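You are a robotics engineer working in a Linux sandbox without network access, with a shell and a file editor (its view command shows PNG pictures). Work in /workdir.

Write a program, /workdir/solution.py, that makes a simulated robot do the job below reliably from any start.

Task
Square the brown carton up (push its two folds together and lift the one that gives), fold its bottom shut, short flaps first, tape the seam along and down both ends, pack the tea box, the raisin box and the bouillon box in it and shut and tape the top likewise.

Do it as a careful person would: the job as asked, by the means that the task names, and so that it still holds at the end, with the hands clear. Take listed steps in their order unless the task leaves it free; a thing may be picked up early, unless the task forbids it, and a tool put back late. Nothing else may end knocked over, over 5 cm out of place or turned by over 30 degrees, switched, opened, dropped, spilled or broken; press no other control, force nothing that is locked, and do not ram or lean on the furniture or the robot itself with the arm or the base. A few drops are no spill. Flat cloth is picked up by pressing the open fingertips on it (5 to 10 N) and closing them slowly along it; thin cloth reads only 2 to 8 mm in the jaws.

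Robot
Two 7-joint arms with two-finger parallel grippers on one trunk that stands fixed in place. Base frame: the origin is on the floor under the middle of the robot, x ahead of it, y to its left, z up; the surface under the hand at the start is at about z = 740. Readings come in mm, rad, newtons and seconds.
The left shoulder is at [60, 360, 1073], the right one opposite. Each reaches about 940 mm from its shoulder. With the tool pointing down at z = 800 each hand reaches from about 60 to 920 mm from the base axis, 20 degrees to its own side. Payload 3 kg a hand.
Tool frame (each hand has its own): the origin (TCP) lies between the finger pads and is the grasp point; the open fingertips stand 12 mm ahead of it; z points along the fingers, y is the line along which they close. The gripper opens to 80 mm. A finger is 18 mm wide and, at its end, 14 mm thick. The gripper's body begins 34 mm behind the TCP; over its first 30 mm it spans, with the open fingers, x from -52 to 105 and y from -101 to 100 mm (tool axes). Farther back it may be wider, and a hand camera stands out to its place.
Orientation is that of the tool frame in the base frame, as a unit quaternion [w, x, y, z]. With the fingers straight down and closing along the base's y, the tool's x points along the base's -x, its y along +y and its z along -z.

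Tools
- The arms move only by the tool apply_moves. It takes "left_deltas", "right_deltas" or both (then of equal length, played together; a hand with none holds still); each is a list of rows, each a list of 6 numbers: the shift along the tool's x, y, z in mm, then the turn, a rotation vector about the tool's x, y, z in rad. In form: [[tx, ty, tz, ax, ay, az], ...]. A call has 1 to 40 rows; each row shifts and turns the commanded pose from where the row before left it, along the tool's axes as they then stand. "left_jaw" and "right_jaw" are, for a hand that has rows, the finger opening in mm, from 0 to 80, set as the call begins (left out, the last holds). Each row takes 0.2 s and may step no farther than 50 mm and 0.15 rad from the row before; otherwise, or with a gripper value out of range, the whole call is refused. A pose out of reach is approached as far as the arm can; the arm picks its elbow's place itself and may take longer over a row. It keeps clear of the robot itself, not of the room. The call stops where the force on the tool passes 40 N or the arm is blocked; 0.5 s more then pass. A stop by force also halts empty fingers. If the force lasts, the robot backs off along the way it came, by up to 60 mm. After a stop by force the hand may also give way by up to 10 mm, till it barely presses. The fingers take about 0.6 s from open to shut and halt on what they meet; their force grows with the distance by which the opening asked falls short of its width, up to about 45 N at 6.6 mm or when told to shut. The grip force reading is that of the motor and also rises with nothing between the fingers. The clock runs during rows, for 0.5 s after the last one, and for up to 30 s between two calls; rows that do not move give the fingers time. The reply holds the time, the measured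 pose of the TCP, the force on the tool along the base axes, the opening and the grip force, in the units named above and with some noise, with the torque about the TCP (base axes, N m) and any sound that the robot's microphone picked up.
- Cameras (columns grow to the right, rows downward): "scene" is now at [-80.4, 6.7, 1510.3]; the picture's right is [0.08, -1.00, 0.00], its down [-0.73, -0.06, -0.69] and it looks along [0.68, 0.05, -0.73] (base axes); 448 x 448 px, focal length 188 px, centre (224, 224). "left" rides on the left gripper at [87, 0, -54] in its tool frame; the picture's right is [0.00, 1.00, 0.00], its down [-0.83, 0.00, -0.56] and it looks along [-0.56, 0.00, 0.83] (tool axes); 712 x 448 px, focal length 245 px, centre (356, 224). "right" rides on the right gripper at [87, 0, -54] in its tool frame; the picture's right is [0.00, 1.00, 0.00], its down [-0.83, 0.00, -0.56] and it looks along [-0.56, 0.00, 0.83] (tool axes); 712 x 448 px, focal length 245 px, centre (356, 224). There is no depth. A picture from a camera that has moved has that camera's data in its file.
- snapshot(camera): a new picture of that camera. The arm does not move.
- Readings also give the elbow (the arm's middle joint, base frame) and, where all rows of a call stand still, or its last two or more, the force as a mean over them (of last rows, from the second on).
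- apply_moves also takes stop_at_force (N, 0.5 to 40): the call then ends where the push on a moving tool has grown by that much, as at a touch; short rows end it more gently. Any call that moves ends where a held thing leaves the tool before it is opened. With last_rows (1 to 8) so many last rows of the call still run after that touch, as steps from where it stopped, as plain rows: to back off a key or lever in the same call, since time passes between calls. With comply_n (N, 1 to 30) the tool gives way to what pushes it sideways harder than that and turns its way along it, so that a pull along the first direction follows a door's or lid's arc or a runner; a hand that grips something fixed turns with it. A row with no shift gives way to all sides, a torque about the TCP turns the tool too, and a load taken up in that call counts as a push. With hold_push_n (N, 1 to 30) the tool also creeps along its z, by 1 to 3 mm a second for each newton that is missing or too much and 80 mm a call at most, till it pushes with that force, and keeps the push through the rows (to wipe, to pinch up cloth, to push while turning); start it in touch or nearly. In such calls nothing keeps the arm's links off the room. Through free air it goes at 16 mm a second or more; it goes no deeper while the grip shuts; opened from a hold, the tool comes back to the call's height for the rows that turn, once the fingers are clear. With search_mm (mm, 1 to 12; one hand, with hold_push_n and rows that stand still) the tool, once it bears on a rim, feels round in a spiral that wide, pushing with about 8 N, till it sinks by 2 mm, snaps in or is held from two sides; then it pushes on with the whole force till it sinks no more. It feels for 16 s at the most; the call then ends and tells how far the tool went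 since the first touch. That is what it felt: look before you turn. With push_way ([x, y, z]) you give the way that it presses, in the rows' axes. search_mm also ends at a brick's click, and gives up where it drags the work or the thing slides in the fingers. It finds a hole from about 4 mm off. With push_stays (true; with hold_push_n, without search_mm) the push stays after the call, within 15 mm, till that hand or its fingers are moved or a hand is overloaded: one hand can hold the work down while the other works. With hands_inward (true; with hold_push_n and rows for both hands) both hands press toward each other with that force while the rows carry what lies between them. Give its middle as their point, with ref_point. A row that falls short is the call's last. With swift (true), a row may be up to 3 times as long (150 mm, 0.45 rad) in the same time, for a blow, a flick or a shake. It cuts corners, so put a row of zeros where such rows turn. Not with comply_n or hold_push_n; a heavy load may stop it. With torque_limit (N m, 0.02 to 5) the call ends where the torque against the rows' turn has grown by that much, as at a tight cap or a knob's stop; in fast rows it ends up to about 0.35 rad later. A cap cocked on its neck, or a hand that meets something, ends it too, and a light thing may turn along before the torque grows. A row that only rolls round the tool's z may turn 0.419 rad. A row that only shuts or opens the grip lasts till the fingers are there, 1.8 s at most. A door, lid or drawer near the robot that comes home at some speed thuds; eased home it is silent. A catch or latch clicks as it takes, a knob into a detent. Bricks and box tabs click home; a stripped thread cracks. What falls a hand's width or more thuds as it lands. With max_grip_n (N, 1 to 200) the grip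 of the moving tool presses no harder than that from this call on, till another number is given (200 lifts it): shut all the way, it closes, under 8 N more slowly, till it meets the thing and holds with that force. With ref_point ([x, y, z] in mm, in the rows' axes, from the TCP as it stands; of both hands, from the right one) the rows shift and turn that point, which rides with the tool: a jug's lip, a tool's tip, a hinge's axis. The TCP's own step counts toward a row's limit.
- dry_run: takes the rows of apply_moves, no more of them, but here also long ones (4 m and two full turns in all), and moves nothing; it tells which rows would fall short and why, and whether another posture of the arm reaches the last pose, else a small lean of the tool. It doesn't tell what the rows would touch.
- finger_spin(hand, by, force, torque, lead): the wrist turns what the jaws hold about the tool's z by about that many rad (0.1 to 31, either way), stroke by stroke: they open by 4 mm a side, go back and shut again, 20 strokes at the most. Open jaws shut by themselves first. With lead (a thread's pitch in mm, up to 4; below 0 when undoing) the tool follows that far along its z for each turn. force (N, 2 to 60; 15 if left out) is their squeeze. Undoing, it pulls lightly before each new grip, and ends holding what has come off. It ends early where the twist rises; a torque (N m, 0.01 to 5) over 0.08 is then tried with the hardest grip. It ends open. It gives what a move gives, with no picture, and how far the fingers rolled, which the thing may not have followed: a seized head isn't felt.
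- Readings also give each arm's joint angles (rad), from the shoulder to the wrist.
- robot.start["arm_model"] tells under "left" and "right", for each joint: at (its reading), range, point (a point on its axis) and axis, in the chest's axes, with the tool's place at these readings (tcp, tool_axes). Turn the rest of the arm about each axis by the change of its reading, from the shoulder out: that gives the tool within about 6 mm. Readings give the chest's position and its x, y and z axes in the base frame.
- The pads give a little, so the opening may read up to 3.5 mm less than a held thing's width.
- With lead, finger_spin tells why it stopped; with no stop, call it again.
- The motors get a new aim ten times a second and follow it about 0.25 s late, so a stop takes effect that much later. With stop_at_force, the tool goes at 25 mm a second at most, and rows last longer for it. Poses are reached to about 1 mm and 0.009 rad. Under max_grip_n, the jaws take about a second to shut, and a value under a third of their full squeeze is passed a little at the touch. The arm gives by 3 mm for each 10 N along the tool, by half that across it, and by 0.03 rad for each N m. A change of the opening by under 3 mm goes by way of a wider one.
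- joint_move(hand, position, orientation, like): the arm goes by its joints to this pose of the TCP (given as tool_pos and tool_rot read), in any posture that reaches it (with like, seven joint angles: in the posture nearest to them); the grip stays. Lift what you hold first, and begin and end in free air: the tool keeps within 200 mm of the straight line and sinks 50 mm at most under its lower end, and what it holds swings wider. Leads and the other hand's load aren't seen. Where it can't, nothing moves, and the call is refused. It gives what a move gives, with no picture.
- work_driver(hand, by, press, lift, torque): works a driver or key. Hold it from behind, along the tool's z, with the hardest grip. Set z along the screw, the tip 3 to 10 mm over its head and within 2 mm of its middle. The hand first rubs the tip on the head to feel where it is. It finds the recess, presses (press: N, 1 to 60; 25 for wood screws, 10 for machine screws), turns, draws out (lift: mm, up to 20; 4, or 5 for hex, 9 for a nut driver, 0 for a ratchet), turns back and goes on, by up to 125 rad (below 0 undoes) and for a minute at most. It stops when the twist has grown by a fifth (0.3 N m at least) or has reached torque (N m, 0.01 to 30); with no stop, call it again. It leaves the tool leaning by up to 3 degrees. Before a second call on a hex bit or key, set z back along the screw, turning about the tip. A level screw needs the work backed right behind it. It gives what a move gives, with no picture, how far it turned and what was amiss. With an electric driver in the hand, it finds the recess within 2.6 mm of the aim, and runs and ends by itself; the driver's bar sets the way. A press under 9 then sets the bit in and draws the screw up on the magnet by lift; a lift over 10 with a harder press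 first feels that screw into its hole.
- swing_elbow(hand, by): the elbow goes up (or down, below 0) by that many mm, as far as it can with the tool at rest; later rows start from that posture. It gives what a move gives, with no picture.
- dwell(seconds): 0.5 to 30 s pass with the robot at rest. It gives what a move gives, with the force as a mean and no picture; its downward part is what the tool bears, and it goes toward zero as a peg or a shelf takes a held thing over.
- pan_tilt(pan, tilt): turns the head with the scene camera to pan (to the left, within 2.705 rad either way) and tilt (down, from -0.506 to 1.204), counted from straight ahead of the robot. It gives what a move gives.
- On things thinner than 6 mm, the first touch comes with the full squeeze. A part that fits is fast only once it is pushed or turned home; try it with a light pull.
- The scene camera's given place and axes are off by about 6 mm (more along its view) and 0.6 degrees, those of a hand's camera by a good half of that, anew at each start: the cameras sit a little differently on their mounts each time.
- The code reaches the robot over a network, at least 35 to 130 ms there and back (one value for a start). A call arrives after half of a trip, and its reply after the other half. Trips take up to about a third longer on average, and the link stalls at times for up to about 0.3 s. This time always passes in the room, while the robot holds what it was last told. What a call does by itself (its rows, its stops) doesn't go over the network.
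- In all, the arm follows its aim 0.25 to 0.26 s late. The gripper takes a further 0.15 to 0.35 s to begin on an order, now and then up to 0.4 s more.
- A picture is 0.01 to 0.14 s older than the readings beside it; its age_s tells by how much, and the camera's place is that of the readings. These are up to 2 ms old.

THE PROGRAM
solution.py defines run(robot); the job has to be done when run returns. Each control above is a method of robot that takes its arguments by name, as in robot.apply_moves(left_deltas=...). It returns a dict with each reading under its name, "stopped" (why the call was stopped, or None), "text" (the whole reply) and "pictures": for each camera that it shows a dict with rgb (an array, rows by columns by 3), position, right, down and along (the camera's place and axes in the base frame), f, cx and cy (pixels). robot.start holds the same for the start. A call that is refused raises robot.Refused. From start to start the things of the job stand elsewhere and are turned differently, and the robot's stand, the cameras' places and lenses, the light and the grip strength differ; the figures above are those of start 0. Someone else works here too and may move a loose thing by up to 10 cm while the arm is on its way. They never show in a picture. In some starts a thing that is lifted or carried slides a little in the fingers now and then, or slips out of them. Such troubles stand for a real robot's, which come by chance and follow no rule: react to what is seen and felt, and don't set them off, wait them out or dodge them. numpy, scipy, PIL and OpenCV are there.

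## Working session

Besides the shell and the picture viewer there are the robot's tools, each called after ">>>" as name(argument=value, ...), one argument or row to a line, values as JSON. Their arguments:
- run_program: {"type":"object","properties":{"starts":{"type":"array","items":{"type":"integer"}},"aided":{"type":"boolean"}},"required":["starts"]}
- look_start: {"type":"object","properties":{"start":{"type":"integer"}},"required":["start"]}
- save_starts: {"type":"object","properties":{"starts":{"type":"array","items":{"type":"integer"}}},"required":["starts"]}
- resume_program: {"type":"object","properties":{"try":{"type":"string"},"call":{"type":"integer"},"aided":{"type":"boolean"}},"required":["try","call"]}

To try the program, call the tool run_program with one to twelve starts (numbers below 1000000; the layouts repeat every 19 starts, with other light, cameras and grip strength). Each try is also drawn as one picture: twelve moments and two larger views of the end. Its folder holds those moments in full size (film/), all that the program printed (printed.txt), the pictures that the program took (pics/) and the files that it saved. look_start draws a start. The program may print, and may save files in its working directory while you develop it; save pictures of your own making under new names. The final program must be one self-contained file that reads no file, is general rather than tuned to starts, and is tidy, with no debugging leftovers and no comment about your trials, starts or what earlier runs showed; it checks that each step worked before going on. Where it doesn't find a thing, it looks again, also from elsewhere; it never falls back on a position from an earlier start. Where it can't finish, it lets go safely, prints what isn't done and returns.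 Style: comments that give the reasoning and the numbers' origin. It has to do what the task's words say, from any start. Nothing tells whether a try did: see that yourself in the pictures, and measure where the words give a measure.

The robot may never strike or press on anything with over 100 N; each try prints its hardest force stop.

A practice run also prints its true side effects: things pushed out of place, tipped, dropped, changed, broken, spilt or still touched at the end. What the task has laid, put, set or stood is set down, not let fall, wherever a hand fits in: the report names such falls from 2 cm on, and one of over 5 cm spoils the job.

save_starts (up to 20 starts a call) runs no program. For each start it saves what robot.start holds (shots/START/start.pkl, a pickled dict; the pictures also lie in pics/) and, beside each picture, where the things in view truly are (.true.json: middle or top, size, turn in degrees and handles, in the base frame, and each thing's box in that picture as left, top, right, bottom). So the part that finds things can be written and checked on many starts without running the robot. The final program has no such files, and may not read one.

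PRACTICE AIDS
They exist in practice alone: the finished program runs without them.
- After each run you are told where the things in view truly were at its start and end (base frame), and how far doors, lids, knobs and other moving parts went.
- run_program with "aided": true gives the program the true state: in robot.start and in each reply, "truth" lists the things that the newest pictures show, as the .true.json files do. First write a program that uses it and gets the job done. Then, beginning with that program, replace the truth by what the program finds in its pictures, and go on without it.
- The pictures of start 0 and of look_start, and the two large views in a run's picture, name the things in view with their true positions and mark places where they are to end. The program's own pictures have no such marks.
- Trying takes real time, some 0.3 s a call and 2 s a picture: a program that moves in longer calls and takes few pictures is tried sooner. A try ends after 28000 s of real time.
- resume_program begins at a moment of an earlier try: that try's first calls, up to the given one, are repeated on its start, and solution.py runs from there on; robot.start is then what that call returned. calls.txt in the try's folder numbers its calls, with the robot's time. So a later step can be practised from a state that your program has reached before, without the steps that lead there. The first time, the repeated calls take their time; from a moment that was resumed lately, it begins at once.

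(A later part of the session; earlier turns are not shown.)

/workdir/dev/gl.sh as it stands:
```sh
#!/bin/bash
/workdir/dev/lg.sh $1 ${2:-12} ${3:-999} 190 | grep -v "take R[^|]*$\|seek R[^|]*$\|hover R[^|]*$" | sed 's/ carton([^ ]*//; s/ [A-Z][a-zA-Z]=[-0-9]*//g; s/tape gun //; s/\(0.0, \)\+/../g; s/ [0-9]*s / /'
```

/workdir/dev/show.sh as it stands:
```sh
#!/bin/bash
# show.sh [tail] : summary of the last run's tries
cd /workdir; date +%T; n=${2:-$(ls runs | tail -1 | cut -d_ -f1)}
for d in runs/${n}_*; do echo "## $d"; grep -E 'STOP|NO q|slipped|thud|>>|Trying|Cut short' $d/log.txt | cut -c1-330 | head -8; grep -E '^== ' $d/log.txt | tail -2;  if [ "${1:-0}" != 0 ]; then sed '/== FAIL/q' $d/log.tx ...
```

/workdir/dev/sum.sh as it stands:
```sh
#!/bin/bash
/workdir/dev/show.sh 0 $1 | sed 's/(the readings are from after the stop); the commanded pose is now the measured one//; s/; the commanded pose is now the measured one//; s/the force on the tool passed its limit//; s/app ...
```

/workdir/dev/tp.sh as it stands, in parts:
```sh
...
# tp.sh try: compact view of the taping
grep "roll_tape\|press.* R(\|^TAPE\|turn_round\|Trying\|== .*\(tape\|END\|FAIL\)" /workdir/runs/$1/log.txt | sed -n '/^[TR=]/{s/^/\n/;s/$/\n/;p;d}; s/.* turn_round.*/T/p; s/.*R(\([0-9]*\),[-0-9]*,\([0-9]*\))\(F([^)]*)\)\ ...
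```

```bash
cd /workdir && dev/sum.sh 070; for d in runs/070_*; do echo "## $d: $(grep -h '^TAPE' $d/log.txt | sed 's/TAPE .*\] \[/[/' | tr '\n' ' ') $(grep -h ' open_up ' $d/log.txt | sed -n 4,5p | sed 's/.*R([^)]*)//; s/carton([^)]*)//' | tr '\n' ' ')"; done
```

```text
23:15:43
## runs/070_start59
 #38 64s lower L(679,345,825)w0 STOP stopped in row 13 (left hand): the held thing left the tool | bouillon(712,273,756)y152 
Something slipped out of the left hand.
  FIND#40 bouillon box NO q[0.07, 0.0, 0.42, 0.18, 0.31, 0.11, 0.21, 0.12] (680,344,90) err(-32.5 70.8 -62.0)
 #260 561s fetch_gun L(601,-28,862)F(0,-1,7)w79 R(665,-251,1069)F(-1,2,1)w0 STOP stopped in row 13 (right hand): the held thing left the tool | tea(645,-25,765)y91t4 raisin(587,-28,762)y93 bouillon(705,-28,763)y91 Ft=88 Bt=88 
Something slipped out of the right hand.
 #266 574s take R(778,-129,856)F(3,-1,5)w42 STOP stopped in row 6 (right hand):  at 57 N  | carton(640,45,792)y1t90 tea(644,-25,765)y91t4 raisin(586,-28,762)y93 Ft=87 Bt=87 gun(829,-89,767)y47t176 
Trying again to tape the top: stopped in row 6 (right hand):  at 57 N 
 #284 608s take L(594,-19,860)F(-3,2,5)w80 R(783,-126,828)F(3,-4,2)w39 STOP stopped in row 1 (right hand):  at 42 N  | bouillon(699,-25,763)y87 
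== 19 tape the top (call 253, 547s) corner 87.4
== FAIL in 19: Trouble('the tape gun would not stay in the hand')
## runs/070_start75
 #38 62s lower L(830,82,824)F(1,3,1)w0 STOP stopped in row 3 (left hand): the held thing left the tool
Something slipped out of the left hand.
 #284 604s fetch_gun R(713,-310,1056)w0 STOP stopped in row 15 (right hand): the held thing left the tool | tea(676,-28,763)y91 Bt=88 
Something slipped out of the right hand.
 #292 620s take L(629,-32,862)F(0,1,6)w80 R(784,-131,858)F(-4,-4,8)w37 STOP stopped in row 6 (right hand):  at 67 N  | carton(671,46,792)y1t90 tea(676,-29,763)y92 raisin(617,-29,762)y-91 bouillon(736,-29,763)y9
Trying again to tape the top: stopped in row 6 (right hand):  at 67 N 
 #311 658s take R(787,-131,853)F(1,0,4)w38 STOP stopped in row 6 (right hand):  at 55 N  | bouillon(732,-26,763)y86 
Trying again to tape the top: stopped in row 6 (right hand):  at 55 N 
== 19 tape the top (call 277, 589s) corner 87.4
== FAIL in 19: Trouble('the tape gun would not stay in the hand')
## runs/070_start77
 #237 499s take L(619,282,947)w5 STOP stopped in row 7 (left hand): the held thing left the tool | tea(618,279,760)y87 
Something slipped out of the left hand.
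== 19 tape the top (call 279, 591s) corner 87.5
== END ok 692s
## runs/070_start82
 #199 433s stow L(626,-8,971)w36 STOP stopped in row 13 (left hand): the held thing left the tool | carton(558,-34,792)y88t90 raisin(629,-27,762)y158 
Something slipped out of the left hand.
== 19 tape the top (call 262, 557s) corner 87.4
== END ok 656s
## runs/070_start83
== 19 tape the top (call 278, 571s) corner 87.5
== END ok 674s
## runs/070_start84
== 19 tape the top (call 262, 546s) corner 87.5
== END ok 644s
## runs/070_start85
== 19 tape the top (call 279, 603s) corner 87.5
== END ok 705s
## runs/070_start90
Cut short: the carton rises flat
Trying again to open the carton: the carton fell flat again
 #257 533s take L(619,332,932)w38 STOP stopped in row 7 (left hand): the held thing left the tool | tea(624,329,760)y84 
Something slipped out of the left hand.
== 19 tape the top (call 302, 630s) corner 87.4
== END ok 732s
## runs/070_start94
== 19 tape the top (call 258, 540s) corner 87.7
== END ok 636s
## runs/070_start59: [0.27, 0.49]  F(1,-19,2)w60 | y-90 LW=10  F(0,-4,3)w60 | y-89 LW=47  
## runs/070_start75: [0.49, 0.62]  F(1,-17,2)w60 | y-90 LW=10  F(-1,-4,2)w60 | y-89 LW=47  
## runs/070_start77: [0.52, 0.64] [0.49, 0.64]  F(-1,-16,2)w60 | y-92 LW=10  F(0,-4,2)w60 | y-92 LW=47  
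## runs/070_start82: [0.23, 0.61] [0.29, 0.57]  F(0,-20,2)w60 | y-91 LW=10  F(-2,-6,3)w60 | y-90 LW=48  
## runs/070_start83: [0.28, 0.59] [0.32, 0.56]  F(-1,-20,2)w60 | y-91 LW=10  F(-1,-5,3)w61 | y-91 LW=47  
## runs/070_start84: [0.48, 0.61] [0.44, 0.59]  F(0,-18,1)w60 | y-89 LW=9  F(0,-6,3)w60 | y-89 LW=47  
## runs/070_start85: [0.27, 0.59] [0.32, 0.53]  F(-1,-20,3)w60 | y-91 LW=10  F(-1,-5,4)w60 | y-91 LW=48  
## runs/070_start90: [0.31, 0.6] [0.34, 0.58]  F(0,-17,1)w60 | y-92t3  F(-2,-28,9)w60 | y-92t17  
## runs/070_start94: [0.26, 0.51] [0.29, 0.49]  F(1,-17,1)w60 | y-91 LW=10  F(-1,-4,1)w60 | y-90 LW=48  
```

```bash
cd /workdir && grep -H "held thing left" runs/*/log.txt | grep " #" | sed 's/runs\///; s/\/log.txt: #[0-9]* [0-9]*s//; s/STOP stopped in//; s/([a-z]* hand): the held thing left the tool[^|]*//; s/ [A-Z][a-zA-Z]=[-0-9]*//g; s/F([^)]*)//g' | cut -c1-170; grep -h "leaflet(" runs/0[5-7]*/log.txt | grep -o "leaflet([^ ]*" | sort -u | awk 'NR%3==1' | tr '\n' ' '
```

```text
046_start46 take R(695,-706,937)w0  row 6 | gun(738,-696,769)y-15 
048_start46 take L(569,288,931)w24  row 7 | raisin(567,287,755)y91 
048_start46 put R(700,-707,910)w0 heard=thud  row 24 | gun(686,-862,769)y23 
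051_start46 take R(693,-706,950)w0  row 6 | gun(716,-704,769)y-6 
053_start50 put R(716,-527,810)w0  row 12 | gun(734,-526,769)y4 
057_start50 roll_tape L(603,-29,935)w80 R(679,-332,1072)w0  row 10 | 
057_start59 lower L(616,163,833)w0  row 2 
057_start59 take L(764,166,823)w0  row 2 | bouillon(761,162,756)y-156 
057_start59 take L(764,166,823)w0  row 1 
057_start61 lower R(716,-589,810)w0 heard=thud  row 20 | gun(784,-717,767)y16t176 
057_start61 take R(642,-632,873)w0  row 3 | gun(792,-681,769)y29 
063_start62 fetch_gun R(678,-380,1073)w0 heard=thud  row 12 | carton(639,-107,866)y0t90 gun(752,-418,769)y-38 
063_start70 lower R(718,-490,831)w0 heard=thud  row 20 | gun(763,-469,769)y8 
063_start72 take L(564,281,918)w19  row 7 | bouillon(564,279,756)y89 
070_start59 lower L(679,345,825)w0  row 13 | bouillon(712,273,756)y152 
070_start59 fetch_gun L(601,-28,862)w79 R(665,-251,1069)w0  row 13 | tea(645,-25,765)y91t4 raisin(587,-28,762)y93 bouillon(705,-28,763)y91 
070_start75 lower L(830,82,824)w0  row 3 
070_start75 fetch_gun R(713,-310,1056)w0  row 15 | tea(676,-28,763)y91 
070_start77 take L(619,282,947)w5  row 7 | tea(618,279,760)y87 
070_start82 stow L(626,-8,971)w36  row 13 | carton(558,-34,792)y88t90 raisin(629,-27,762)y158 
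070_start90 take L(619,332,932)w38  row 7 | tea(624,329,760)y84 
leaflet(1020,-239,873)y-98 leaflet(1066,-219,873)y-85 leaflet(1079,-120,873)y-90 leaflet(1079,-320,873)y-90 leaflet(1086,-219,873)y-91 leaflet(1105,-75,873)y-87 leaflet(977,-199,873)y-81 
```

```bash
cd /workdir && wc src/*.py && cat src/p4_job.py | head -520
```

```text
  244  1445  9828 src/p1_geometry.py
  230  1604 12692 src/p2_vision.py
  162  1008  7540 src/p3_rig.py
  796  5370 43627 src/p4_job.py
 1432  9427 73687 total

# ---------------------------------------------------------------- the job

# Where the hands go for the first look: x, y and the heading of the camera's side. Seeing the same
# things with the hand turned three ways tells how each camera sits on its mount.
SURVEY = [{"left": (590, 180, 180), "right": (590, -330, 180)},
          {"left": (620, 20, 230), "right": (620, -430, 130)},
          {"left": (690, 190, 100), "right": (690, -500, 260)}]
SEEN, SURE = 0.55, 0.75     # shares of its outline at which a thing counts as found, and the search ends
WORK_ROOM = 230.0   # the leaning hands and their cameras come low within this of the carton's middle
OVER_FLAPS = 970.0  # a box carried at this height clears the upright flap
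TAIL = 45.0         # the tape goes this far down each end: just short of half the wall, as on the placard
HOLD = 16.0         # pressed down this hard, the carton stays put under the roller
# For packing a box is held by its top 10 mm, with the camera tipped up, so that the hand stays over the rim.
PACKING_GRIP = {"leans": (-12,), "depth": -2.0}
# For each roll of a fallen gun: a turn that takes it past its tipping point, and the dip that puts its nose on the table.
RIGHTING = {-90: (50, 0), 90: (-50, 7), 180: (90, 28)}


def footprint(thing, frame=None):
    """The rectangle that a thing covers where it is, or would cover at `frame`."""
    corners = thing.frame().local(np.vstack(thing.parts(thing.state)))
    return (frame or thing.frame()).points(block(corners.min(axis=0), corners.max(axis=0))[[0, 2, 6, 4]])[:, :2]


def finger_room(box, frame=None):
    """The rectangle that the fingers need to come down on a box: 8 of play and 14 of finger on each side."""
    half = vec(14, box.size[1] / 2 + 24, 0)
    return (frame or box.frame()).points(block(-half, half)[[0, 2, 6, 4]])[:, :2]


def gap(first, second):
    """The widest gap between two rectangles across any of their sides; below 0 they overlap."""
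    sides = np.array([corners[i + 1] - corners[i] for corners in (first, second) for i in (0, 1)])
    a, b = (corners @ (sides.T / np.linalg.norm(sides, axis=1)) for corners in (first, second))
    return float(np.maximum(a.min(axis=0) - b.max(axis=0), b.min(axis=0) - a.max(axis=0)).max())


class Job:
    def __init__(self, robot):
        self.rig = Rig(robot)
        self.table = self.spot = self.gun_home = None
        self.carton = Carton("lying", False, 0, 0, 60, corner=178)
        self.carton.doubt[3:] = 0.01
        self.gun = Gun()
        self.boxes = [Box(name, size) for name, size in BOXES.items()]
        self.loads = {}         # hand: the pose at which it took up what it carries
        self.fresh_tape = False     # a strip is on that has not been looked at yet

    # ---- looking

    def find(self, thing, views):
        """Fits the thing where it was last, else near there, else anywhere. Returns whether it is seen."""
        best, found = SEEN, None
        for radius in (0, 40, 120, None):
            for guise in [{}] + thing.guises():
                guess = copy.deepcopy(thing)
                vars(guess).update(guise)
                quality = match(guess, views, radius, self.table) - 0.08 * bool(guise)
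                if quality > best:
                    best, found = quality, guess
                if best > SURE and radius == 0:
                    break
            if best > SURE:
                break
        if found:
            vars(thing).update(vars(found))
        return found is not None

    def look(self, *hands):
        views = self.rig.look(*hands)
        for view in views:
            view.leave_out_floor(self.table)
        return views

    def survey(self):
        """Finds the table's edges and the things on it, and how the cameras sit."""
        things, views = [self.carton, self.gun] + self.boxes, []
        for offset in (vec(0, 0, 1020), vec(-40, -70, 1110), vec(20, 70, 970)):
            for stops in SURVEY:
                self.rig.move([{hand: (vec(x, y, 0) + offset, leaning(heading(side), 0))
                                for hand, (x, y, side) in stops.items()}], jaws=both(0))
                views = views[-4:] + self.rig.look(*SIDES)
            self.rig.casts = {hand: view.cast for hand, view in zip(SIDES, views)}
            self.table = Table(views)
            for view in views:
                view.leave_out_floor(self.table)
            for thing in things:
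                match(thing, views, None, self.table)
            fit(things, views, (10, 8, 6, 4, 3), list(self.rig.mounts.values()))
            missing = [thing.name for thing in things if not self.find(thing, views)]
            if not missing:
                break
        else:
            raise Trouble("not to be seen: " + ", ".join(missing))
        # Near the front edge the arms reach the far end of the seam; to the right there is room for the boxes.
        self.spot = Frame(max(645, self.table.front + 92), -30)
        # The flat carton's outline is the same after a half turn, but the slots between its upper
        # flaps lie off its middle, away from the fold that gives.
        frame = self.carton.frame()
        ahead, behind = (darkness(views, frame, end * (LENGTH - WIDTH) / 2) for end in (1, -1))
        print("SLOT", round(ahead, 2), round(behind, 2), frame.yaw)
        self.carton.state[2] = 90 + wrap(frame.yaw - 90 + 180 * (behind > ahead))

    def lookout(self, hand, rise=0.0):
        """A pose above and beside the work, from which the camera has the whole carton in view."""
        out = heading(180 - 65 * SIDES[hand])
        height = self.carton.rim + 190 if self.carton.attitude == "standing" else 1050
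        return self.spot.origin + 155 * out + (height + rise) * Z, leaning(out, 15)

    def step_aside(self, *hands):
        self.rig.move([{hand: shifted(self.lookout(hand), 230 * SIDES[hand] * Y) for hand in hands}])

    def see_carton(self, hands=tuple(SIDES)):
        for rise in (0, 70):
            self.rig.move([{hand: self.lookout(hand, rise) for hand in hands}], jaws=dict.fromkeys(hands, 0))
            for hand in hands:
                self.rig.unwind(hand)
            views = self.look(*hands)
            if self.find(self.carton, views):
                return views
        raise Trouble("the carton does not look as it should")

    @contextlib.contextmanager
    def leading_to(self, carton):
        """For work that should make the carton like this. Even if it is cut short, a look tells whether it did."""
        try:
            yield
        except Trouble as trouble:
            print("Cut short:", trouble)
            self.let_go()
        before, self.carton = self.carton, carton
        try:
            self.see_carton()
        except Trouble:
            self.carton = before
            raise

    def feel(self, hands, axis, least, what):
        if min(abs(self.rig.force(hand) @ axis) for hand in hands) < least:
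            raise Trouble(f"{what} is not under the fingers")

    # ---- handling loose things

    def drag(self, hand, place, path, twist, jaw, depth):
        """Slides a thing over the table under the fingertips, which grip better than the table does."""
        out = turn(Z, -twist / 2) @ ((SHOULDERS[hand] - place) * (1, 1, 0))
        poses = [with_point(HEEL, leaning(out / norm(out), lean), place[2] * Z) for lean in (0, 10, 20, 30, 40)]
        start, *stops = (Frame(*(place + by)[:2], twist * k / len(path)) for k, by in enumerate([0] + path))
        pose = next((pose for pose in poses if reaches(hand, start.pose(pose))), poses[-1])
        self.rig.go(hand, *(start.pose(shifted(pose, up * Z)) for up in (110, 60)), jaw=jaw)
        self.rig.go(hand, start.pose(shifted(pose, -12 * Z)), stop_at_force=6)
        rise = self.rig.pose(hand)[0][2] - pose[0][2]
        if abs(rise) < 10:
            pressed = shifted(pose, (rise - depth) * Z)
            self.rig.go(hand, *(frame.pose(pressed) for frame in [start] + stops), step=8)
        self.rig.shift(hand, 110 * Z)

    def hover(self, hand, thing, grasp):
        """Brings the hand over a thing, and follows it till a picture from there shows it where it was thought."""
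        for _ in range(5):
            before = thing.state.copy()
            self.rig.go(hand, shifted(grasp(), 110 * Z), jaw=80)
            if not self.find(thing, self.look(hand)):
                self.seek(hand, thing)
            elif norm(thing.state - before) < 12:
                return
        raise Trouble(f"the {thing.name} does not stay in its place")

    def seek(self, hand, thing):
        """Looks for a thing from several places, and in each way that it can lie."""
        views = []
        self.rig.shift(hand, (1040 - self.rig.aim[hand][0][2]) * Z)
        for x, y, side in (stops[hand] for stops in SURVEY):
            self.rig.go(hand, (vec(x, y + 100 * SIDES[hand], 1040), leaning(heading(side), 0)))
            views += self.look(hand)
            if self.find(thing, views):
                return
        raise Trouble(f"the {thing.name} is not to be seen")

    def take(self, hand, pose, width, force, lift):
        """Grips what is at the pose and lifts it. Returns whether it came along."""
        self.rig.go(hand, shifted(pose, 45 * Z), jaw=width + 16, step=20)
        if not self.rig.go(hand, pose, stop_at_force=8) and abs(self.rig.grip(hand, 0, force) - width) < 6:
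            self.loads[hand] = pose
            return self.carry(hand, shifted(pose, lift * Z))
        self.rig.grip(hand, width + 16)
        self.rig.go(hand, shifted(pose, 110 * Z))
        return False

    def carry(self, hand, *poses, **options):
        """Moves with a thing in the hand. Returns whether it is still there."""
        try:
            self.rig.go(hand, *poses, **{"step": 30, **options})
        except Trouble:
            # A stop halts empty fingers too, so only shutting them again tells whether they are empty.
            self.rig.go(hand, self.rig.aim[hand], jaw=0, rest=6)
            if self.rig.width(hand) > 12:
                raise
        if self.rig.width(hand) <= 12:
            print("Something slipped out of the", hand, "hand.")
            del self.loads[hand]
        return hand in self.loads

    def lower(self, hand, pose):
        """Brings what the hand carries down by feel, since it may have slid in the fingers."""
        height = np.clip(self.rig.aim[hand][0][2] - pose[0][2], 40, 200)
        return (self.carry(hand, shifted(pose, height * Z), shifted(pose, 40 * Z))
                and self.carry(hand, shifted(pose, -6 * Z), stop_at_force=6))

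    def release(self, hand, width):
        self.rig.grip(hand, min(width, 80))
        del self.loads[hand]

    def put(self, hand, pose):
        if self.lower(hand, pose):
            self.release(hand, self.rig.width(hand) + 16)
            self.rig.shift(hand, 110 * Z)

    def hold_on(self, box, leans=(0, 10, -10, 20, -20), depth=8.0):
        """A grip across the box's width, in the box's frame; None if the left arm or its fingers cannot get there."""
        if self.room(box, box.frame()) < -2:
            return None
        box.state[2] = 120 + wrap(box.state[2] - 120, 180)      # the half turn that suits the wrist
        holds = ((vec(0, 0, TABLE + box.size[2] - depth), leaning(X, lean)) for lean in leans)
        return next((hold for hold in holds if reaches("left", box.frame().pose(hold))), None)

    def approach(self, box, **grip):
        """Hovers over a box, or as near as the arm gets."""
        def grasp():
            hold = self.hold_on(box, **grip)
            if hold:
                return box.frame().pose(hold)
            out = (SHOULDERS["left"] - box.frame().origin) * (1, 1, 0)
            return box.frame().origin + out * max(0, 1 - 780 / norm(out)) + (TABLE + 40) * Z, leaning(out / norm(out), 15)
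        self.hover("left", box, grasp)
        return self.hold_on(box, **grip)

    def room(self, box, place, mine=finger_room, theirs=footprint):
        """The least gap between a rectangle of the box at that place and one of each other box."""
        return min((gap(mine(box, place), theirs(other)) for other in self.boxes if other is not box), default=math.inf)

    def parking_place(self, box):
        """The free place nearest the table's front left corner, with room for the fingers at every box."""
        half = box.size / 2
        for x in np.arange(self.table.front + half[1] + 15, 810, 4):
            for y in np.arange(min(self.table.left - half[0] - 8, 420), self.spot.origin[1] + WORK_ROOM + half[0], -8):
                place = Frame(x, y, 90)
                if (self.room(box, place, footprint) > 12 and self.room(box, place) > 2
                        and self.room(box, place, footprint, finger_room) > 2):
                    return place
        return None

    def pull_free(self, box):
        """Drags a box that is too far away, or too near another for the fingers, to where it can be gripped."""
        now, carton = box.frame(), footprint(self.carton)

        def cost(by):
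            end = Frame(*(now.origin + by)[:2], now.yaw)
            x, y = footprint(box, end).T
            gaps = [x.min() - self.table.front, self.table.left - y.max(), gap(footprint(box, end), carton) - 20,
                    self.room(box, now.toward(end, 0.5), footprint), self.room(box, end, footprint), self.room(box, end)]
            too_far = max(0, norm((end.origin - SHOULDERS["left"])[:2]) - 770)
            return sum(3 * max(0, 6 - width) for width in gaps) + too_far + 0.1 * norm(by)

        by = min((length * heading(way) for length in (25, 50, 80) for way in range(0, 360, 20)), key=cost)
        far = {hand: norm((now.origin - SHOULDERS[hand])[:2]) for hand in SIDES}
        hand, idle = ("right", "left") if far["left"] > max(far["right"], 880) else ("left", "right")
        # The fingers press toward the arm's side, but 20 inside the edge, so that the box does not tip.
        inner = np.maximum(box.size[:2] / 2 - 20, 0)
        near = np.clip(0.06 * now.local(SHOULDERS[hand])[:2], -inner, inner)
        self.step_aside(idle)
        self.drag(hand, now.points((*near, TABLE + box.size[2])), [by], 0, jaw=0, depth=2)
        self.step_aside("right")
        box.state[:2] += by[:2]

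    def out_of_the_way(self, box):
        return (footprint(box)[:, 1].min() > self.spot.origin[1] + WORK_ROOM - 6
                and self.hold_on(box, **PACKING_GRIP) is not None)

    def park(self, box):
        """Takes a box one step toward the side of the table: drags it free, or carries it there."""
        hold = self.approach(box)
        if hold is None:
            return self.pull_free(box)
        place = self.parking_place(box)
        if place and self.take("left", box.frame().pose(hold), box.size[1], 25, lift=60):
            self.put("left", place.pose(hold))
            box.state[:] = *self.rig.aim["left"][0][:2], place.yaw
            if not self.find(box, self.look("left")):
                self.seek("left", box)

    def clear_room(self):
        """Parks the boxes that lie where the carton will be worked on, or too far away to be packed."""
        for _ in range(12):
            waiting = [box for box in self.boxes if not self.out_of_the_way(box)]
            if not waiting:
                return
            box = min(waiting, key=lambda other: (self.hold_on(other) is None, other.state[0]))
            if not self.parking_place(box):
                # A box that lies askew at the side wastes room there.
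                box = max(self.boxes, key=lambda other: (other not in waiting) * (1 + abs(cos(other.state[2]))))
            self.park(box)
        raise Trouble("the boxes are still in the way")

    # ---- setting the carton up

    def lay_straight(self):
        """Slides the flat carton to the work spot, with its folds left and right."""
        goal = Frame(self.table.front + 112, self.spot.origin[1] - 70, 90)
        for _ in range(8):
            self.see_carton()
            now = self.carton.frame()
            way, twist = goal.origin - now.origin, wrap(goal.yaw - now.yaw)
            if norm(way) < 15 and abs(twist) < 7:
                return
            # It is turned only at the spot, where its corners sweep nothing.
            twist = np.clip(twist, -50, 50) if norm(way) < 50 or abs(twist) < 8 else 0
            # Friction lets it turn much more easily while it also slides, so a turn goes by a detour.
            self.drag("right", now.origin + (TABLE + 2 * BOARD) * Z, [way / 2 - min(40, 3 * abs(twist)) * Y, way], twist, 80, 9)
            self.carton.state[:3] += *way[:2], twist
        raise Trouble("the flat carton would not slide into place")

    def open_up(self):
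        """Pushes the two folds together and lifts the right one, which gives, along its arc."""
        if self.carton.state[3] > 170:
            self.lay_straight()
        rig, fold, first = self.rig, (LENGTH + WIDTH) / 2, 178 - self.carton.state[3]
        x, y, _ = self.carton.frame().points((WIDTH / 2 * (cos(first) - 1), 0, 0))
        # As it opens the carton is slid to the right, so that the left hand's camera stays clear of the boxes.
        start, end = (Frame(x, at, self.carton.state[2] - 90) for at in (y, self.spot.origin[1] - 125))

        def left(frame, angle, push, up=0.0):
            # A push on the upper layer would hold the fold shut, so at first only the fingers' edges touch, on the
            # lower one. Then they leave the table, on which they would jam, and lean back as their wall comes over.
            z, lean, overhang = (np.interp(angle, (8, 20, 50, 65, 90, 100, 115), values) for values in (
                (1.8, 3.6, 4.5, 8, 13, 20, 35), (6, 5, 4, 11, 22, 31, 44), (0, 0.5, 1.5, 0.5, 2, 5, 18)))
            return frame.pose(with_point(TOE, leaning(Y, lean), (0, fold + overhang - push, TABLE + z + up)))

        def right(frame, angle, push, up=0.0):
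            return frame.pose(with_point(TOE - 7 * Z, leaning(-Y, -11 - angle / 4),
                                         (0, WIDTH * (1 - cos(angle)) + push - fold, TABLE + 9 + WIDTH * sin(angle) + up)))

        def hands(frame, angle, push, up=0.0):
            return {"left": left(frame, angle, push, up), "right": right(frame, angle, push, up + 4 * (angle < 10))}

        with self.leading_to(Carton("lying", False, *end.points((0, 30, 0))[:2], end.yaw + 90, corner=114)):
            rig.move([hands(start, first, -15, 110)], jaws=both(60))
            rig.move([hands(start, first, -10, 14)], step=20)
            rig.move([hands(start, first, -10, up) for up in (-1, 0)], step=2)
            # Only the flat carton needs a hard push, of about 20 N.
            arc = [hands(start.toward(end, np.interp(angle, (max(first, 60), 105), (0, 1))), angle,
                         np.interp(angle, (8, 20, 35, 60), (11, 9, 5, 2))) for angle in span(first, 115, 8)]
            rig.move(arc[:2], step=3, rest=5)
            rig.move(arc[2:7], step=7.5, rest=2)
            if abs(rig.force("right")[1]) > 23:
                rig.move(arc[6::-1] + [hands(start, first, -10)], step=7.5)
                raise Trouble("the carton rises flat")
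            rig.move(arc[7:] + [{"right": right(end, angle, 0)} for angle in (105, 95, 85, 75)], step=7.5)
            rig.move([{"left": shifted(rig.aim["left"], vec(0, 30, 130)), "right": shifted(rig.aim["right"], vec(0, -60, 60))}])
        if self.carton.state[3] > 130:
            raise Trouble("the carton fell flat again")

    def stand_up(self):
        """Takes the open sleeve between both hands and tips it onto one end, at the work spot."""
        rig, frame, spot = self.rig, self.carton.frame(90), self.spot
        squeeze, lying, standing = END - 3.5, BOARD + WIDTH / 2, TABLE + OPEN
        with self.leading_to(Carton("standing", False, *spot.origin[:2], 92, corner=78)):
            rig.move([clamp(frame, 0, TABLE + lying + 130, 180, -20), clamp(frame, 0, TABLE + lying, 145, -40)], jaws=both(50))
            rig.move([clamp(frame, 0, TABLE + lying, half, -40) for half in (135, 125, 118, 113, 109, 106, squeeze)])
            rig.move([clamp(frame.toward(spot, tip / 90), 0, TABLE + 8 + OPEN * sin(tip) + lying * cos(tip), squeeze, tip - 40)
                      for tip in span(0, 90, 5)] + [clamp(spot, 0, standing - 1, squeeze, 50)], step=6)
            rig.move([clamp(spot, 0, standing, half, 50) for half in (107, 111, 116, 122, 130)]
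                     + [clamp(spot, 0, standing + 60, 190, 20), clamp(spot, 0, standing + OPEN + 50, 190, 0)])

    def shear(self, by):
        """Pushes the end walls of the standing sleeve past each other, and brings it back to the work spot."""
        def hands(frame, angle, half, z=TABLE + OPEN):
            return {hand: frame.pose(with_point(TOE, leaning(side * Y, 45),
                                                (side * END * sin(angle), side * (half - END * (1 - cos(angle))), z)))
                    for hand, side in SIDES.items()}

        frame, spot, high, rooms = self.carton.frame(90), self.spot, TABLE + 2 * OPEN + 50, (30, 22, 15, 8, 3, -2)
        self.rig.move([hands(frame, 0, 190, high), hands(frame, 0, 160)], jaws=both(80))
        self.rig.move([hands(frame, 0, END + room) for room in rooms]
                      + [hands(frame, angle, END - 6) for angle in span(0, by, 3)], rest=3)
        self.rig.move([hands(spot.toward(frame, angle / by), angle, END - 6) for angle in span(by, 0, 3)]
                      + [hands(spot, 0, END + room) for room in rooms[::-1]] + [hands(spot, 0, 180, high)])
        self.carton.state[:4] = *spot.origin[:2], 90, 90
        self.see_carton()

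    def square(self):
        """Shears the sleeve past square by as much as its corners spring back: about 40 degrees, less on the way back."""
        shears = {"open": 38.0, "back": -22.0}
        for _ in range(4):
            way = "open" if self.carton.state[3] < 90 else "back"
            self.shear(shears[way])
            # Within 3 degrees of square the short flaps slide down between the long ones.
            skew = self.carton.state[3] - 90.5
            if abs(skew) < 3:
                return
            shears[way] -= skew
        raise Trouble("the carton would not stay square")

    # ---- shutting an end

    def fold_short_flaps(self):
        """Folds both short flaps well into the carton, so that they spring back no farther than half shut."""
        frame, crease = self.carton.frame(90), self.carton.middle + SHORT_CREASE

        def hands(fold, up=0.0, out=0.0):
            # Turned by 28 degrees, the gripper's body just passes between the upright long flaps.
            radius = np.interp(fold, (-50, -10, 90, 130), (60, 50, 48, 44))
            return {hand: frame.pose(at_flap(vec(10, side * (END + out), crease + up), side * Y, fold, radius,
                                             turn(X, -45 * side) @ turn(Z, -28 * side) @ DOWN))
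                    for hand, side in SIDES.items()}

        first = min(self.carton.flaps[:2]) - 15
        self.rig.move([hands(first, 110, 35), hands(first, 15, 35)], jaws=both(0))
        self.rig.move([hands(fold) for fold in span(first, 120, 6)], step=10, rest=4)
        self.feel(SIDES, Z, 2, "a short flap")
        self.rig.move([hands(fold) for fold in span(120, 15, 15)] + [hands(10, 60), hands(10, 130, 40)])
        self.carton.flaps[:2] = 60
        self.see_carton()

    def pinch(self, frame, up=0.0):
        """The right hand at the upright long flap on the carton's -b side."""
        return frame.pose((vec(0, -SIDE, self.carton.rim + 50 + up), DOWN))

    def pinch_flap(self):
        lean = 62 * sin(self.carton.flaps[3])
        frame = self.carton.frame()
        over = shifted(self.pinch(frame), frame.R @ (lean * Y))
        self.rig.go("right", shifted(over, 90 * Z), shifted(over, 50 * Z), jaw=50)
        if self.rig.go("right", over, self.pinch(frame), stop_at_force=12) or not 0.5 < self.rig.grip("right", 0) < 7:
            raise Trouble("the long flap did not come between the fingers")

    def swivel(self, yaw):
        """Turns the carton by the pinched flap, and brings it back to the work spot."""
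        start, end = self.carton.frame(), Frame(*self.spot.origin[:2], yaw)
        self.rig.go("right", *(self.pinch(start.toward(end, part), 0.5) for part in span(0, 1, 0.07)))
        self.rig.grip("right", 40)
        self.rig.shift("right", 80 * Z)
        self.carton.state[:3] = *end.origin[:2], yaw
        self.see_carton()

    def folding(self, hand, fold, up=0.0, out=0.0):
        """An open hand at the outside of the long flap on its side. The left one works toward the near end."""
        side, left = SIDES[hand], hand == "left"
        radius = np.interp(fold, (0, 40, 85), (60 if left else 69, 55, 50))
        return self.carton.frame().pose(at_flap(vec(-35 * left, side * (SIDE + out), self.carton.rim + up), side * Y,
                                                fold, radius, leaning(side * Y, 40 if left else 45)))

    def fold_long_flaps(self):
        """Folds the long flaps over the short ones, one after the other."""
        rig, flaps = self.rig, self.carton.flaps

        def holding(up):
            return self.carton.frame().pose(with_point(HEEL, leaning(Y, 8), (0, 30, self.carton.rim + up)))

        # A left finger on each short flap keeps them under the long one, and the carton on the table.
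        first = min(flaps[3], 10) - 20
        rig.move([{"left": holding(110), "right": self.folding("right", first, up=60, out=10)},
                  {"right": self.folding("right", first)}], jaws=both(80))
        if max(flaps[2:]) < 25:
            rig.go("left", *(holding(up) for up in [80, *span(55, -12 if self.carton.sealed else -3, 8)]))
        rig.go("right", *(self.folding("right", fold) for fold in span(first, 80, 5)), step=8)
        rig.go("left", holding(110))
        rig.go("right", self.folding("right", 92, up=-8), step=4)
        self.feel(["right"], Z, 6, "the first long flap")
        first = min(flaps[2], 10) - 20
        rig.go("left", self.folding("left", first, 110, 35), self.folding("left", first, 10, 35))
        rig.go("left", *(self.folding("left", fold) for fold in span(first, 85, 5)), step=12)
        # The left hand takes over both long flaps, so that the right one is free for the tape gun.
        rig.go("left", *(on_seam(self.carton.frame(), -45, 0, self.carton.rim + up) for up in (7, -6)), step=6)
        rig.go("right", self.folding("right", 90, up=40), self.lookout("right"))
        rig.press("left", -Z, HOLD)
        flaps[:] = 90
        self.see_carton(["right"])

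    def hold_down(self, x, y):
        above, near, on = (on_seam(self.carton.frame(), x, y, self.carton.rim + up) for up in (70, 12, -6))
        self.rig.go("left", above, near, jaw=80, step=25)
        self.rig.go("left", on, step=4, rest=3)
        self.rig.press("left", -Z, HOLD)

    # ---- taping

    def rolling(self, x, z, pitch, y=0.0):
        """The right hand with the gun upright, its roller at x and z from the seam's middle.

        The handle is tipped back by `pitch`, or by as much more as the arm needs to get there.
        """
        gun = turn(Y, -pitch) @ axes(-Y, -Z)
        pose = self.carton.frame().pose((vec(x, y, self.carton.rim + z) + gun @ (GUN_GRIP - GUN_ROLLER), gun @ GUN_HOLD))
        return pose if pitch >= 20 or reaches("right", pose) else self.rolling(x, z, pitch + 2, y)

    def roll_over(self, twist, dip):
        """Turns a fallen gun about its handle, on free table beside the carton, and lets it settle on its next side."""
        # The gripper's body, 101 to each side and 34 behind the TCP, has to stay off the table.
        height = TABLE + 14 + 101 * abs(sin(twist)) - 34 * cos(twist)
        place, R = vec(self.table.front + 160, self.spot.origin[1] - 450, height), turn(Y, dip) @ turn(X, twist) @ GUN_HOLD
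        if self.lower("right", (place, R)):
            self.release("right", 80)
            aside = place - 160 * R[:, 2] * (0, 1, 1)
            self.rig.go("right", (aside, R), (aside + 100 * Z, R), step=20)
        self.gun.state[:3] = place[0] - self.gun.grip[0], place[1], 0

    def fetch_gun(self, *poses):
        """Takes the gun up and carries it through the poses. After a slip it is found, set right and taken again."""
        for _ in range(9):
            self.hover("right", self.gun, lambda: shifted(self.gun.grasp(), 50 * Z))
            grasp = self.gun.grasp()
            if self.gun.roll:
                if self.take("right", grasp, self.gun.width, 200, lift=80):
                    self.roll_over(*RIGHTING[self.gun.roll])
            else:
                self.gun_home = self.gun_home or grasp
                if self.take("right", grasp, self.gun.width, 200, lift=180) and self.carry("right", *poses):
                    self.loads["right"] = self.gun_home
```

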